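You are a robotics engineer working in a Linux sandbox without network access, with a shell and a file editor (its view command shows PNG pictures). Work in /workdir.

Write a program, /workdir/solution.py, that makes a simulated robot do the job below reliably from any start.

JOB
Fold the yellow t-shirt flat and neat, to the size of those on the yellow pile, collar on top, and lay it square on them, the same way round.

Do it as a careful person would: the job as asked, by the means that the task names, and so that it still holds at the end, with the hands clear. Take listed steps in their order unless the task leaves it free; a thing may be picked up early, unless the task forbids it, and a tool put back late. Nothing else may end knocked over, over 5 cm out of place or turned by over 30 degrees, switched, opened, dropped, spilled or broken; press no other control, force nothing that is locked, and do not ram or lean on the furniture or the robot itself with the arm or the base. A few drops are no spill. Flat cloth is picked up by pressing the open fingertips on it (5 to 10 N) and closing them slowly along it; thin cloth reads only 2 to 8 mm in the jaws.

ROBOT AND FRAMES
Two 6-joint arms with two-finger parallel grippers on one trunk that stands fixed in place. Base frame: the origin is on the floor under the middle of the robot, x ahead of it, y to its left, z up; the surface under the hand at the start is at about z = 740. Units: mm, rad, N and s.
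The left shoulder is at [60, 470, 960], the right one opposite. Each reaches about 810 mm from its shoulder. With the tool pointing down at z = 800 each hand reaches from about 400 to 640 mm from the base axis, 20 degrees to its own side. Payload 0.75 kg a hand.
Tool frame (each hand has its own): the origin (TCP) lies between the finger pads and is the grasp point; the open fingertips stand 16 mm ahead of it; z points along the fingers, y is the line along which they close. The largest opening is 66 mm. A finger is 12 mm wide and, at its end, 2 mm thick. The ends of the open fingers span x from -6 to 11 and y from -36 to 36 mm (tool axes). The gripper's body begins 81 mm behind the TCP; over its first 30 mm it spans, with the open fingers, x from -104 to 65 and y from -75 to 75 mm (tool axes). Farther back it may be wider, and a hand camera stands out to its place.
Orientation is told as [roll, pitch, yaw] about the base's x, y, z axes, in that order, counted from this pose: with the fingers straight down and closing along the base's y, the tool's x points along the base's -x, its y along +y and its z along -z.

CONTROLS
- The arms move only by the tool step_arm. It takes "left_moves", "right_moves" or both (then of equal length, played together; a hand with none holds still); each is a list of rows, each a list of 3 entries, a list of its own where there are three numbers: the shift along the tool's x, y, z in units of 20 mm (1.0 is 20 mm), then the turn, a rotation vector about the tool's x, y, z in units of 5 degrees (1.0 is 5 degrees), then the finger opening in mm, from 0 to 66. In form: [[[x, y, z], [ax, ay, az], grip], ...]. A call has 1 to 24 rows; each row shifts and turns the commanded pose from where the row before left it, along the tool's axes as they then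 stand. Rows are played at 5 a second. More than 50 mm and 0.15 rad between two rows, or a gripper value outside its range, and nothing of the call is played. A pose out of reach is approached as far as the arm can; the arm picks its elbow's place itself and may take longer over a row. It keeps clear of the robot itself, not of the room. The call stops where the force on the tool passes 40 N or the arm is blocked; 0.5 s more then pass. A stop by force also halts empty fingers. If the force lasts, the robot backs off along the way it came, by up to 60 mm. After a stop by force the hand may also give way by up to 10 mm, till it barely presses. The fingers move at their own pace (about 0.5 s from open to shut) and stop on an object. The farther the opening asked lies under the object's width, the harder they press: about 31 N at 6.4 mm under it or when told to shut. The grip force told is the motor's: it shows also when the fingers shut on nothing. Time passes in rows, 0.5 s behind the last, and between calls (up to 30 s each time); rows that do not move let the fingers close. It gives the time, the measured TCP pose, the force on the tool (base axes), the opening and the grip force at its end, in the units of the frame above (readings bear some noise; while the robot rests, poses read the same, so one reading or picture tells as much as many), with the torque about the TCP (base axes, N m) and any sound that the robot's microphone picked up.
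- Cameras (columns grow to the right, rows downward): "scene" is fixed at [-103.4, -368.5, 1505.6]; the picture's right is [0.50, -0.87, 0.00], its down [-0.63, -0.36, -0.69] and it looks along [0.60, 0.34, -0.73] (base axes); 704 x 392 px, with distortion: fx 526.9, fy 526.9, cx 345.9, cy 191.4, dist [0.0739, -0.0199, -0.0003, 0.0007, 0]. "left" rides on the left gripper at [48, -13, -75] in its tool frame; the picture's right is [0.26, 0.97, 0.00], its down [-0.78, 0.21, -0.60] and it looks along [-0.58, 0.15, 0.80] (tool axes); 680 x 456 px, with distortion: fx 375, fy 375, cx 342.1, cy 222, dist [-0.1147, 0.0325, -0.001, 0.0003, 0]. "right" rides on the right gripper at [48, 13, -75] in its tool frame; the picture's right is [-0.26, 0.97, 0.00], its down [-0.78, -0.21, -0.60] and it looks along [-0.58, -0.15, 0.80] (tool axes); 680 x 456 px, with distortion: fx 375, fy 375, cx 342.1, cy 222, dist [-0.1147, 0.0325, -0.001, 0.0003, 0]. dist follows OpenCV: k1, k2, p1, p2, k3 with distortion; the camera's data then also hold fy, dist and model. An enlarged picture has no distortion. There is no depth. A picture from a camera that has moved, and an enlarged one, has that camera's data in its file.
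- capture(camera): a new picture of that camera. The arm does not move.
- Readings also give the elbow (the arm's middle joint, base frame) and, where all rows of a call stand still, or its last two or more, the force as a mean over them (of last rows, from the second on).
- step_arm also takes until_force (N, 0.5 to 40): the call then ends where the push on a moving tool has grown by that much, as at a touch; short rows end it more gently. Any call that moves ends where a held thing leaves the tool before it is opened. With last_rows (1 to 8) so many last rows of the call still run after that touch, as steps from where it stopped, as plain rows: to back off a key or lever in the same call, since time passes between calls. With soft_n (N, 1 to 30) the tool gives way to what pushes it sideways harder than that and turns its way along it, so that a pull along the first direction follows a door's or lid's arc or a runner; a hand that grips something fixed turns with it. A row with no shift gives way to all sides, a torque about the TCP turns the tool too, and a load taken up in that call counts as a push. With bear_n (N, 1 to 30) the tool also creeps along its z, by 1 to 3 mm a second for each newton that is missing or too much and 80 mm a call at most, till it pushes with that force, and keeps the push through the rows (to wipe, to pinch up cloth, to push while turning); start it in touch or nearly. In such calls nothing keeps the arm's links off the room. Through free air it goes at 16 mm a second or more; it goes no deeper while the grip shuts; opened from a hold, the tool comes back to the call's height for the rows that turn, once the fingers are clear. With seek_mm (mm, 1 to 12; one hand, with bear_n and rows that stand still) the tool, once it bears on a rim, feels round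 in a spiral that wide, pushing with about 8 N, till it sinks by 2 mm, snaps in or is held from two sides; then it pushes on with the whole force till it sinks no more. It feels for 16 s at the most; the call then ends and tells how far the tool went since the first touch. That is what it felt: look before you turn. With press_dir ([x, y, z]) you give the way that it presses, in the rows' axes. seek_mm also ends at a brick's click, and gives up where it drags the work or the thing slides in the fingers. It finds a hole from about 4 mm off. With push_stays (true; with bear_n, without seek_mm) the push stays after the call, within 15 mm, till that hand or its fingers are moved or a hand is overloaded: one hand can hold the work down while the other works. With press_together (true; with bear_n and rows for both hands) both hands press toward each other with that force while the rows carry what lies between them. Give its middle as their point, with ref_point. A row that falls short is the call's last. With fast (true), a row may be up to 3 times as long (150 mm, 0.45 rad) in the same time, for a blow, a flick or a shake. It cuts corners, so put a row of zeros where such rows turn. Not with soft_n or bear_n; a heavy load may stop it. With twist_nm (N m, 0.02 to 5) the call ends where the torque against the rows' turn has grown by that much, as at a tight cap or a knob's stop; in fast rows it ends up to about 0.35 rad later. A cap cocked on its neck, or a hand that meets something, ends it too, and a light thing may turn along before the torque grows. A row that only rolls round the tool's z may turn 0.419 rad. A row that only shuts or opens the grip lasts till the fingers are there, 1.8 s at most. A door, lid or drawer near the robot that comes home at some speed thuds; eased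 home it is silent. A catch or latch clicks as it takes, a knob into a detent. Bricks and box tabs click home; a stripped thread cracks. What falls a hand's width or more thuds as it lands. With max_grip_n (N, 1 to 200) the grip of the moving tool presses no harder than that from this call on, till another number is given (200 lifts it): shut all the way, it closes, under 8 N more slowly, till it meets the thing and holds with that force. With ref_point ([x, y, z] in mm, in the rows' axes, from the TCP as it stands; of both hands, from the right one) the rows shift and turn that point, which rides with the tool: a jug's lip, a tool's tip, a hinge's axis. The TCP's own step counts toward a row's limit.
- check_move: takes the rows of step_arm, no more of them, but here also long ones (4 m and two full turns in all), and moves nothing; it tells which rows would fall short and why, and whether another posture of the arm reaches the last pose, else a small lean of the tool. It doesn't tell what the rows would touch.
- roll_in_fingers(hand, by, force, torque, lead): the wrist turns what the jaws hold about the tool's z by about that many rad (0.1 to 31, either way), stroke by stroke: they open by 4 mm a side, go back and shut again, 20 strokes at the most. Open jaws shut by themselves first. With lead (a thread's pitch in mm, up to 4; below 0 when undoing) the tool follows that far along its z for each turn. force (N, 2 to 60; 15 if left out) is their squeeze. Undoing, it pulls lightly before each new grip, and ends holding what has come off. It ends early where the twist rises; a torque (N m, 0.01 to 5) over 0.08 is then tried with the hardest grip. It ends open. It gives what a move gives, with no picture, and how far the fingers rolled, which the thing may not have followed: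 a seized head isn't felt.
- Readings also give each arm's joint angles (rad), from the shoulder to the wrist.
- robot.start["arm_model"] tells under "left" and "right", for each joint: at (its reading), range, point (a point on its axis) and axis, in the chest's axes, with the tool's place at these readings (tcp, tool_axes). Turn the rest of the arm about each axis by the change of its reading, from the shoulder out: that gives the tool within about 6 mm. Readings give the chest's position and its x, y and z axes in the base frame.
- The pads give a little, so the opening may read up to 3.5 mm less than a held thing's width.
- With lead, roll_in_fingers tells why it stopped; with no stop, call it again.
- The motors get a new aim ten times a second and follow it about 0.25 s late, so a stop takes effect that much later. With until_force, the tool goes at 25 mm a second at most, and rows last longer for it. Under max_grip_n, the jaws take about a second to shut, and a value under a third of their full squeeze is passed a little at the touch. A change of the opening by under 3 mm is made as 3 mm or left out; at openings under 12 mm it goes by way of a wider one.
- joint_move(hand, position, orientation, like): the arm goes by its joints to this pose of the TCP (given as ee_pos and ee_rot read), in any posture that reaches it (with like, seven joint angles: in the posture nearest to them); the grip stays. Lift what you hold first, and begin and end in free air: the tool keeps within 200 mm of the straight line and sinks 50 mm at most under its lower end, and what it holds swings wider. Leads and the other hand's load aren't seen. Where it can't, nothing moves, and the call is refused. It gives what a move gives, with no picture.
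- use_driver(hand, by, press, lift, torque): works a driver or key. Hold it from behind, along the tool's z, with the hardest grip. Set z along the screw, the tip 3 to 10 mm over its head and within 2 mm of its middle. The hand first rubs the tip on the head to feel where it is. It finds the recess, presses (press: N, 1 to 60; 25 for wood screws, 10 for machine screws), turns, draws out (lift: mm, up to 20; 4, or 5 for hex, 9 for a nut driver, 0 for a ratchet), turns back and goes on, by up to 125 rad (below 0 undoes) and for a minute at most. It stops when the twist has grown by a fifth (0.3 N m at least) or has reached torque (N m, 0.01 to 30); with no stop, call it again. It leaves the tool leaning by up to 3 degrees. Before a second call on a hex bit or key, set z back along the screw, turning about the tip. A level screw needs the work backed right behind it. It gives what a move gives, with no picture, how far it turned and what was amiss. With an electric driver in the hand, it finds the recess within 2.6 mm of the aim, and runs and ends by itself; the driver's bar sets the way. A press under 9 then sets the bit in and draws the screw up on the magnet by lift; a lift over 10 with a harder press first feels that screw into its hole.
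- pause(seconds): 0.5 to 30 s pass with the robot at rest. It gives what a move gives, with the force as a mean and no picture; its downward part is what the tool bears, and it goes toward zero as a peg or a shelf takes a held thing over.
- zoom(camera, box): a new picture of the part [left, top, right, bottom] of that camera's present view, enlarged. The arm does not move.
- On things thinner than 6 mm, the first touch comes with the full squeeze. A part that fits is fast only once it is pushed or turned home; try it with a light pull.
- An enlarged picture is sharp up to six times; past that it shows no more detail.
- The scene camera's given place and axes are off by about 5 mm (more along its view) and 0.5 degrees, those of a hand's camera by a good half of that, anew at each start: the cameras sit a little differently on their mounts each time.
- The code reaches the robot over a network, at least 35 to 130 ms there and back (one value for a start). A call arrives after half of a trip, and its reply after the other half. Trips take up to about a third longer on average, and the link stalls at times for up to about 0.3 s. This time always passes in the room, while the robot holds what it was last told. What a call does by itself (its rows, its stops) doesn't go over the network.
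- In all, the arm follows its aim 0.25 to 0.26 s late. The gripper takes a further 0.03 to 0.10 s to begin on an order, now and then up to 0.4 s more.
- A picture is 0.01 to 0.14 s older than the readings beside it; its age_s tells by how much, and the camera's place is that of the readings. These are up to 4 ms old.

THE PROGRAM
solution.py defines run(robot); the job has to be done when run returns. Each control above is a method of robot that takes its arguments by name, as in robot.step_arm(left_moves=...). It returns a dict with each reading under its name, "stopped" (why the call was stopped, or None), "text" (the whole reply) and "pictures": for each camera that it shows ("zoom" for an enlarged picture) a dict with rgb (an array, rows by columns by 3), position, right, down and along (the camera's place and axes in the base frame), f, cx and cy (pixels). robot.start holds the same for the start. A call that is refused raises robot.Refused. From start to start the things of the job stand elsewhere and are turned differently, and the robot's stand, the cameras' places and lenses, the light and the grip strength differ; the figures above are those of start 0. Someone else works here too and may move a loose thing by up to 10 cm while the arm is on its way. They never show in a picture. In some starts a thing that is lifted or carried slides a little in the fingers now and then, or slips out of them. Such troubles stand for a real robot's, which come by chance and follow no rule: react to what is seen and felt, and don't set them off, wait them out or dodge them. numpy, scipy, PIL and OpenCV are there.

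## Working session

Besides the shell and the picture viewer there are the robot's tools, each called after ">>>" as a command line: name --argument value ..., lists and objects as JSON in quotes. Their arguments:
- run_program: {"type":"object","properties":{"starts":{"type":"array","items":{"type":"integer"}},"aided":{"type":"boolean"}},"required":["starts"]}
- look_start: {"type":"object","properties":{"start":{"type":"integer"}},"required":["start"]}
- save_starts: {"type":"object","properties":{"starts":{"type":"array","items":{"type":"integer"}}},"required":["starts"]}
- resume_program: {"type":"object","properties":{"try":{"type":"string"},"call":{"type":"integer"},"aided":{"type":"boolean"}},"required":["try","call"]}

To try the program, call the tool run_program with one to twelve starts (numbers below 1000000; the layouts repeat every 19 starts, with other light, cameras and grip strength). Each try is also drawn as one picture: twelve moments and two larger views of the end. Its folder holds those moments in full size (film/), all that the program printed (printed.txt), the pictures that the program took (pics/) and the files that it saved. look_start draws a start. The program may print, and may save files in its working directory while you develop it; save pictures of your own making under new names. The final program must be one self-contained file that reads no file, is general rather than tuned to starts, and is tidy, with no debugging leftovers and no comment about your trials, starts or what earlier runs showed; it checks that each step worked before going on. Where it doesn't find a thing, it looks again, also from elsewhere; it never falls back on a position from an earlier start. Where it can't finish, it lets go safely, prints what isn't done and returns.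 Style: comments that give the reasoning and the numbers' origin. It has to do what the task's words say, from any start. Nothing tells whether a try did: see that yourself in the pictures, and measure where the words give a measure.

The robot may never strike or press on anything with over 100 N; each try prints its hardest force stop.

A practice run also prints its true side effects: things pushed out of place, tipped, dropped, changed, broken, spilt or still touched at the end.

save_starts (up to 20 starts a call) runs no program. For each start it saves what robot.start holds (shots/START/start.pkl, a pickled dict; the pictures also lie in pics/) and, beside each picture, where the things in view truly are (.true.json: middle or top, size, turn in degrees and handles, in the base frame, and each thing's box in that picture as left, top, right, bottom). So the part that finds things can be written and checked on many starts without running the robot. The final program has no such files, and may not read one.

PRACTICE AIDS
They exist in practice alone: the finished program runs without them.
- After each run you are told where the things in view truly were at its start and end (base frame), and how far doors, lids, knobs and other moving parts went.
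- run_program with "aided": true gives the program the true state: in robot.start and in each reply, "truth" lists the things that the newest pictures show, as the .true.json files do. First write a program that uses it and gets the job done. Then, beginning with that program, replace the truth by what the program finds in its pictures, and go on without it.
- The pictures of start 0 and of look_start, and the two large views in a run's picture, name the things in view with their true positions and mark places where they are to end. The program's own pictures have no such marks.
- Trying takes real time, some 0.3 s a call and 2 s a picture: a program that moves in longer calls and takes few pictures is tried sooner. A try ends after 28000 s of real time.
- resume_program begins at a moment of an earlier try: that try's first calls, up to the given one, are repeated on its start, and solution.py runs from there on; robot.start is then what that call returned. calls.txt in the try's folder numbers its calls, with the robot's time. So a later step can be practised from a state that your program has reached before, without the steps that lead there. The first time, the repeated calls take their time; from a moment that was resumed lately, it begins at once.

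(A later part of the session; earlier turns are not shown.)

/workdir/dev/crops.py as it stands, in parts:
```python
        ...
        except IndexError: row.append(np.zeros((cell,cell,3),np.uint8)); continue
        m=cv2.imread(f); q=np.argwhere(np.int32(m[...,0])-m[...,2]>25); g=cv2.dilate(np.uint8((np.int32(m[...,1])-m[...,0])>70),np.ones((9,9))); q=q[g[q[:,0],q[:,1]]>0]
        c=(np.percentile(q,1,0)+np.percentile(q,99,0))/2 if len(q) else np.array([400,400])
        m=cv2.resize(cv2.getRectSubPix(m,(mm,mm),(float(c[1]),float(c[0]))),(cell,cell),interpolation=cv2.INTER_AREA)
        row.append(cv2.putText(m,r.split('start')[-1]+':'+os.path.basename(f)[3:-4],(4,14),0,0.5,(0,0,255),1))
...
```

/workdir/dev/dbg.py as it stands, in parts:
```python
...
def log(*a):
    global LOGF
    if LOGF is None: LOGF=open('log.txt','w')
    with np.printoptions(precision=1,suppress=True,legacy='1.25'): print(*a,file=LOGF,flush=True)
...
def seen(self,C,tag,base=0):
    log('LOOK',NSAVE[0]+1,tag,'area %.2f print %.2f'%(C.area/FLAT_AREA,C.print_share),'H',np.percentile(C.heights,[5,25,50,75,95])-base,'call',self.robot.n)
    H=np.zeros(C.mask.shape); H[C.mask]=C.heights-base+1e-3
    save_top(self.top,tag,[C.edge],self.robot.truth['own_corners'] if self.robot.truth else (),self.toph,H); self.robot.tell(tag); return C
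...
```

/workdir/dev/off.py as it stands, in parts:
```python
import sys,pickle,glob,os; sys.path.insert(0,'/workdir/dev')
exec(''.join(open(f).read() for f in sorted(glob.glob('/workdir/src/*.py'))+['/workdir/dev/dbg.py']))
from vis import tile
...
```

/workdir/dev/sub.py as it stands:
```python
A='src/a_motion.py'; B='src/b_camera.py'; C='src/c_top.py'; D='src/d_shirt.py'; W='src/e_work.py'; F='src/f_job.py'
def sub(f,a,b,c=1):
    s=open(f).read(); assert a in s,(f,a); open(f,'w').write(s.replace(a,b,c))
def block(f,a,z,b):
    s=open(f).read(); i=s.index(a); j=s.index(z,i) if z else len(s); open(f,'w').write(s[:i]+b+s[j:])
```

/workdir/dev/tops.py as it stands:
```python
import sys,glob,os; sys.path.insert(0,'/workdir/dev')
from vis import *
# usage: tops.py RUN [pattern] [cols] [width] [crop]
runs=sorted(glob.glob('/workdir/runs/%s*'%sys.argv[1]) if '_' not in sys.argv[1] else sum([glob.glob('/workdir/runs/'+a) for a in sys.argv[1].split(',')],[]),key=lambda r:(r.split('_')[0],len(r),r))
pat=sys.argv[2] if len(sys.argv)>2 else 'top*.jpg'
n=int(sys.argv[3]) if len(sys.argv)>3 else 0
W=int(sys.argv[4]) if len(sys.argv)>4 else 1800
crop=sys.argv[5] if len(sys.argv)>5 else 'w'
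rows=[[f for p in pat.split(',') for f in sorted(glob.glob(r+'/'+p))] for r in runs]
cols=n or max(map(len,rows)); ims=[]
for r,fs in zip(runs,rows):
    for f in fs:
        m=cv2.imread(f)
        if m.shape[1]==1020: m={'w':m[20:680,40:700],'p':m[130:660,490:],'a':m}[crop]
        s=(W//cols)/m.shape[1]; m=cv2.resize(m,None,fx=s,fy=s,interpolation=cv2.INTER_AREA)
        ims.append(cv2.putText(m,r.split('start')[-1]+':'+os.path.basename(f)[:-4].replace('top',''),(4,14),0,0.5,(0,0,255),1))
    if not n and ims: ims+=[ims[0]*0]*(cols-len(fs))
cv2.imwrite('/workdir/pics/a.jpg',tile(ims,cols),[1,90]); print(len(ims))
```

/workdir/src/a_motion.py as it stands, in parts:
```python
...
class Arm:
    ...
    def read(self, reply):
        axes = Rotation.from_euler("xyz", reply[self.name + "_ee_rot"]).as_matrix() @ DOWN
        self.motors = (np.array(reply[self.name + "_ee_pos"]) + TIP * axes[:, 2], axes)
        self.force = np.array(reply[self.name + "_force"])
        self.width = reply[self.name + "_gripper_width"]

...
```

View /workdir/pics/a.jpg

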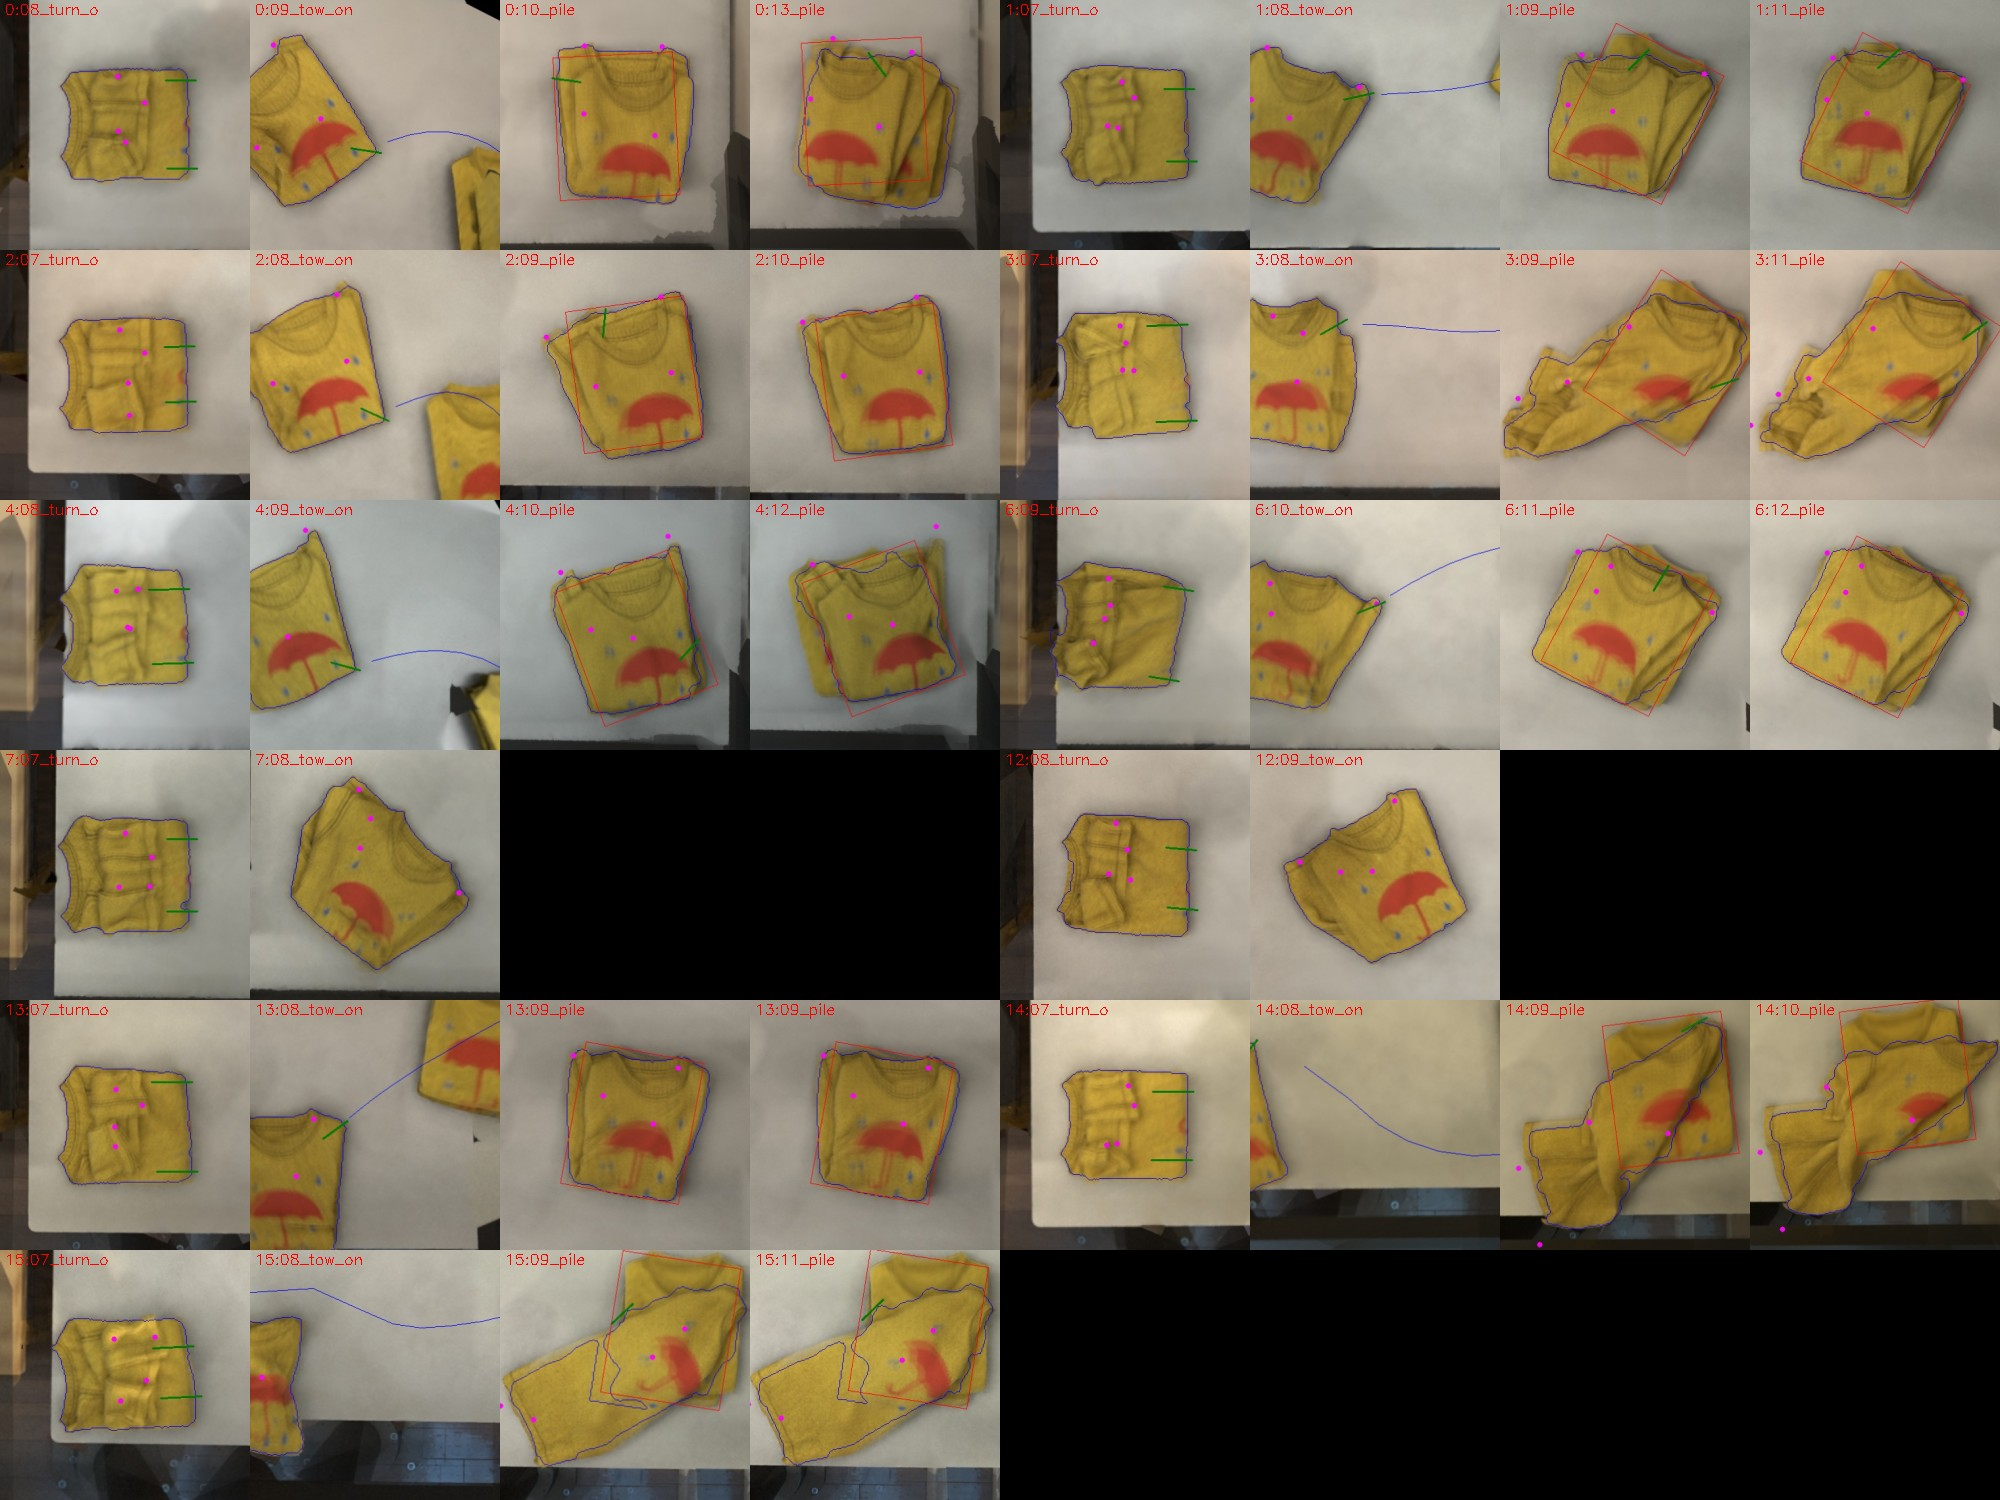

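```bash
cd /workdir && python3 - <<'E'
exec(open('dev/sub.py').read())
block('dev/crops.py',"        m=cv2.imread(f); q=","        m=cv2.resize(cv2.getRect",'''        m=cv2.imread(f); t=open(r+'/log.txt').read(); t=t[t.index('LOOK %d '%int(os.path.basename(f)[3:5])):]
        q=re.search(r"(?:'centre':|middle) \\[ *(-?[\\d.]+),? +(-?[\\d.]+)",t); c=(819-float(q[1]),319-float(q[2]))
''')
sub('dev/dbg.py',"'call',self.robot.n)","'call',self.robot.n,'middle',C.centre)")
E
python3 dev/crops.py 024 'tow' 330 330 6; python3 - <<'E'
import re
for s in (0,1,2,3,4,6,7,12,13,14,15):
    out=[];ws=[]
    for l in open(f'runs/024_start{s}/log.txt'):
        if l.startswith('LOOK'):
            if ws: out.append(f'{ws[0]}>{ws[-1]}')
            ws=[]; out.append(l.split()[2][:3])
        m=re.findall(r' w (-?[\d.]+)',l)
        if m and min(map(float,m))<20: ws.append('/'.join(x for x in m if float(x)<20))
    o=' '.join(out); print(s,o[o.index('tur'):])
E
```

```text
0 tur 7.0/7.8>4.9/6.5 tow 8.4>5.1 pil 0.0>0.0 pil 2.2>2.2 pil 0.0>0.0 pil
1 tur 5.6/5.6>4.3/5.0 tow 5.6>1.9 pil 3.4>2.8 pil 4.0>2.8 pil
2 tur 5.8/7.6>4.0/6.5 tow 8.3>4.0 pil 6.1>1.8 pil
3 tur 11.8/3.3>8.5/3.0 tow 6.3>2.2 pil 0.0>0.0 pil 0.0>0.0 pil
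4 tur 7.5/7.7>6.8/7.0 tow 7.3>4.8 pil 4.2>4.1 pil 3.7>3.4 pil
6 tur 4.4/4.8>3.7/4.1 tow 6.5>6.1 pil 3.1>2.7 pil
7 tur 8.0/6.8>3.0/5.7 tow
12 tur 4.4/8.0>3.9/6.3 tow
13 tur 7.9/8.6>6.8/6.8 tow 8.6>6.5 pil
14 tur 8.6/7.0>7.8/6.6 tow 2.0>2.0 pil 7.0>1.6 pil
15 tur 9.4/7.7>8.7/7.3 tow 6.2>3.1 pil 0.0>0.0 pil 0.0>0.0 pil
```

View /workdir/pics/a.jpg

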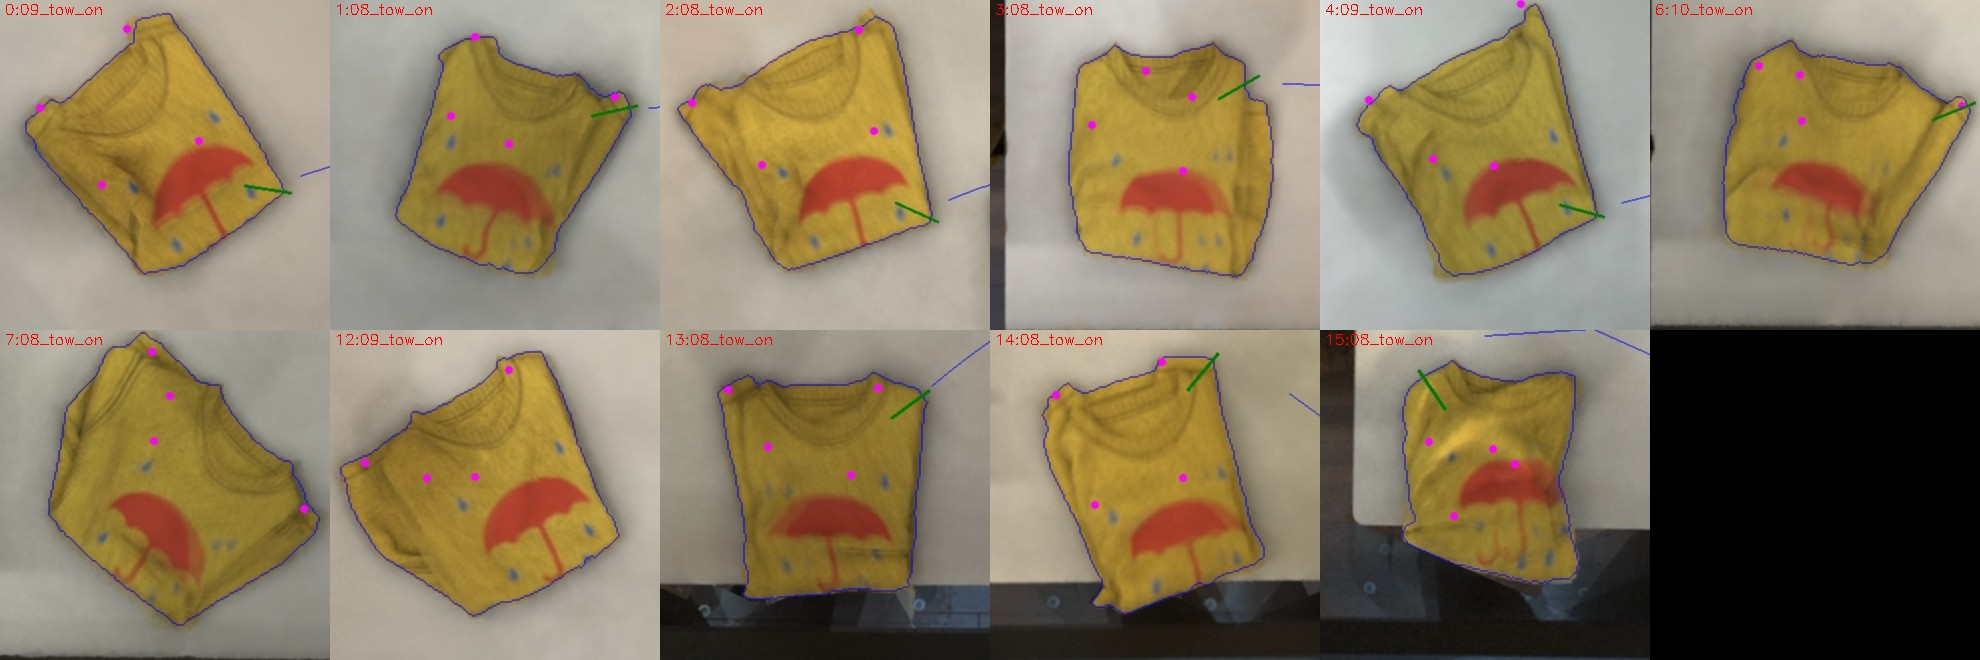

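```bash
cd /workdir && for s in 0 1 2 3 4 6 13 14 15; do echo "$s $(grep -E 'pile truth|^PILE' runs/024_start$s/log.txt | tail -n +2 | sed -E 's/.*truth//;s/\.0//g;s/, 771//' | tr -d '\n')"; done; grep -B7 "passed its limit" runs/024_start0/log.txt | grep -v TRUTH | sed 's/array//g' | cut -c1-200; grep -A8 "LOOK 10" runs/024_start0/log.txt | grep -A9 MOVE | cut -c1-150;  sed -n '/LOOK 10/,/LOOK 11/p' runs/024_start0/log.txt | grep "  #" | head -7 | sed 's/real.*| r//'; python3 dev/tops.py 024_start0,024_start4,024_start5,024_start6,024_start12 'top0[3-9]*spread.jpg,top*second.jpg,top*hal.jpg' 0 1500
```

```text
0  ([367, -454], 3) ([367, -454], 3) ([351, -480], -1) ([340, -482], -9) ([328, -480], -8)
1  ([511, -392], -27) ([513, -398], -27) ([513, -398], -27) ([513, -398], -27)
2  ([388, -379], 6) ([388, -379], 6) ([389, -379], 6)
3  ([459, -454], -33) ([463, -461], -33) ([462, -460], -34) ([469, -444], -27)
4  ([343, -504], 20) ([343, -504], 20) ([352, -464], 11) ([352, -464], 11)
6  ([487, -441], -28) ([490, -465], -29) ([490, -465], -29)
13  ([529, -413], -11) ([531, -415], -10)
14  ([413, -460], 6) ([413, -462], 7) ([411, -460], 8)
15  ([484, -454], -9) ([495, -473], -2) ([492, -472], 0) ([491, -472], 1)
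  plan cost 2.36 cpu 2.0 [('l', 'off', 15.0, 'z0', ([-0.2,  0.1]), 'z1', ([0.2, 0. ])), ('r', 'off', 15.0, 'z0', ([ 0.5, -0.1]), 'z1', ([-0.1,  0.2]))] to [[605, 182, 10], [605, -267, 10]]
MOVE [('l', ([306.8, 103.2]), 51.0), ('r', ([ 647.8, -177.1]), -119.0)]
  #76 rows 11 t 93.5 real 280 | l at [308 101 826] err [ 1 -2  6] F [ 1 -1  4] w 34.0 | r at [ 648 -180  820] err [ 0 -3  0] F [-12  -8   1] w 34.0
  #77 rows 2 t 94.6 real 282 | l at [309 101 771] err [ 2 -2  6] F [-1 -1  2] w 34.0 | r at [ 651 -177  771] err [3 0 6] F [2 1 2] w 34.0
  #79 rows 3 t 96.0 real 290 | l at [307 102 743] err [ 2 -3  9] F [-1  0 12] w 34.3 | r at [ 651 -177  749] err [ 7  0 15] F [-8 -6 11] w 33.8
  #80 rows 8 t 97.5 real 306 | l at [309 105 743] err [4 0 7] F [-1  0  0] w 5.9 | r at [ 652 -173  749] err [ 7  4 13] F [-1  0  2] w 6.2
     > stops so far: 1, the hardest at 40 N
     > stopped in row 5 (left hand): the force on the tool passed its limit at 40 N (the readings are from after the stop); the commanded pose is now the measured one
MOVE [('r', array([ 434.2, -378.3]), 82.0)]
  #234 rows 9 t 316.9 real 1841 | l at [ 368  401 1159] err [-2  1 -1] F [2 0 1] w 65.9 | r at [ 430 -379  855] err [-4 -1  1] F [-6 -1  1] w 44.0
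     > stops so far: 1, the hardest at 40 N
  #234 rows 9 t 316.9  at [ 430 -379  855] err [-4 -1  1] F [-6 -1  1] w 44.0
  #235 rows 2 t 317.9  at [ 438 -377  804] err [3 1 6] F [1 1 3] w 44.0
  #237 rows 3 t 319.4  at [ 441 -370  788] err [11 10 20] F [-3  3 27] w 43.2
  #238 rows 8 t 321.6  at [ 435 -378  773] err [5 1 3] F [1 0 2] w 0.0
  #239 rows 2 t 322.6  at [ 431 -379  783] err [-4 -1 -6] F [-1  0 -4] w 0.0
  #240 rows 7 t 324.6  at [ 431 -380  896] err [-4 -1 -7] F [-1  0 -6] w 30.0
  #241 rows 3 t 325.8  at [ 431 -379  897] err [-3 -1 -7] F [ 0  0 -4] w 30.0
30
```

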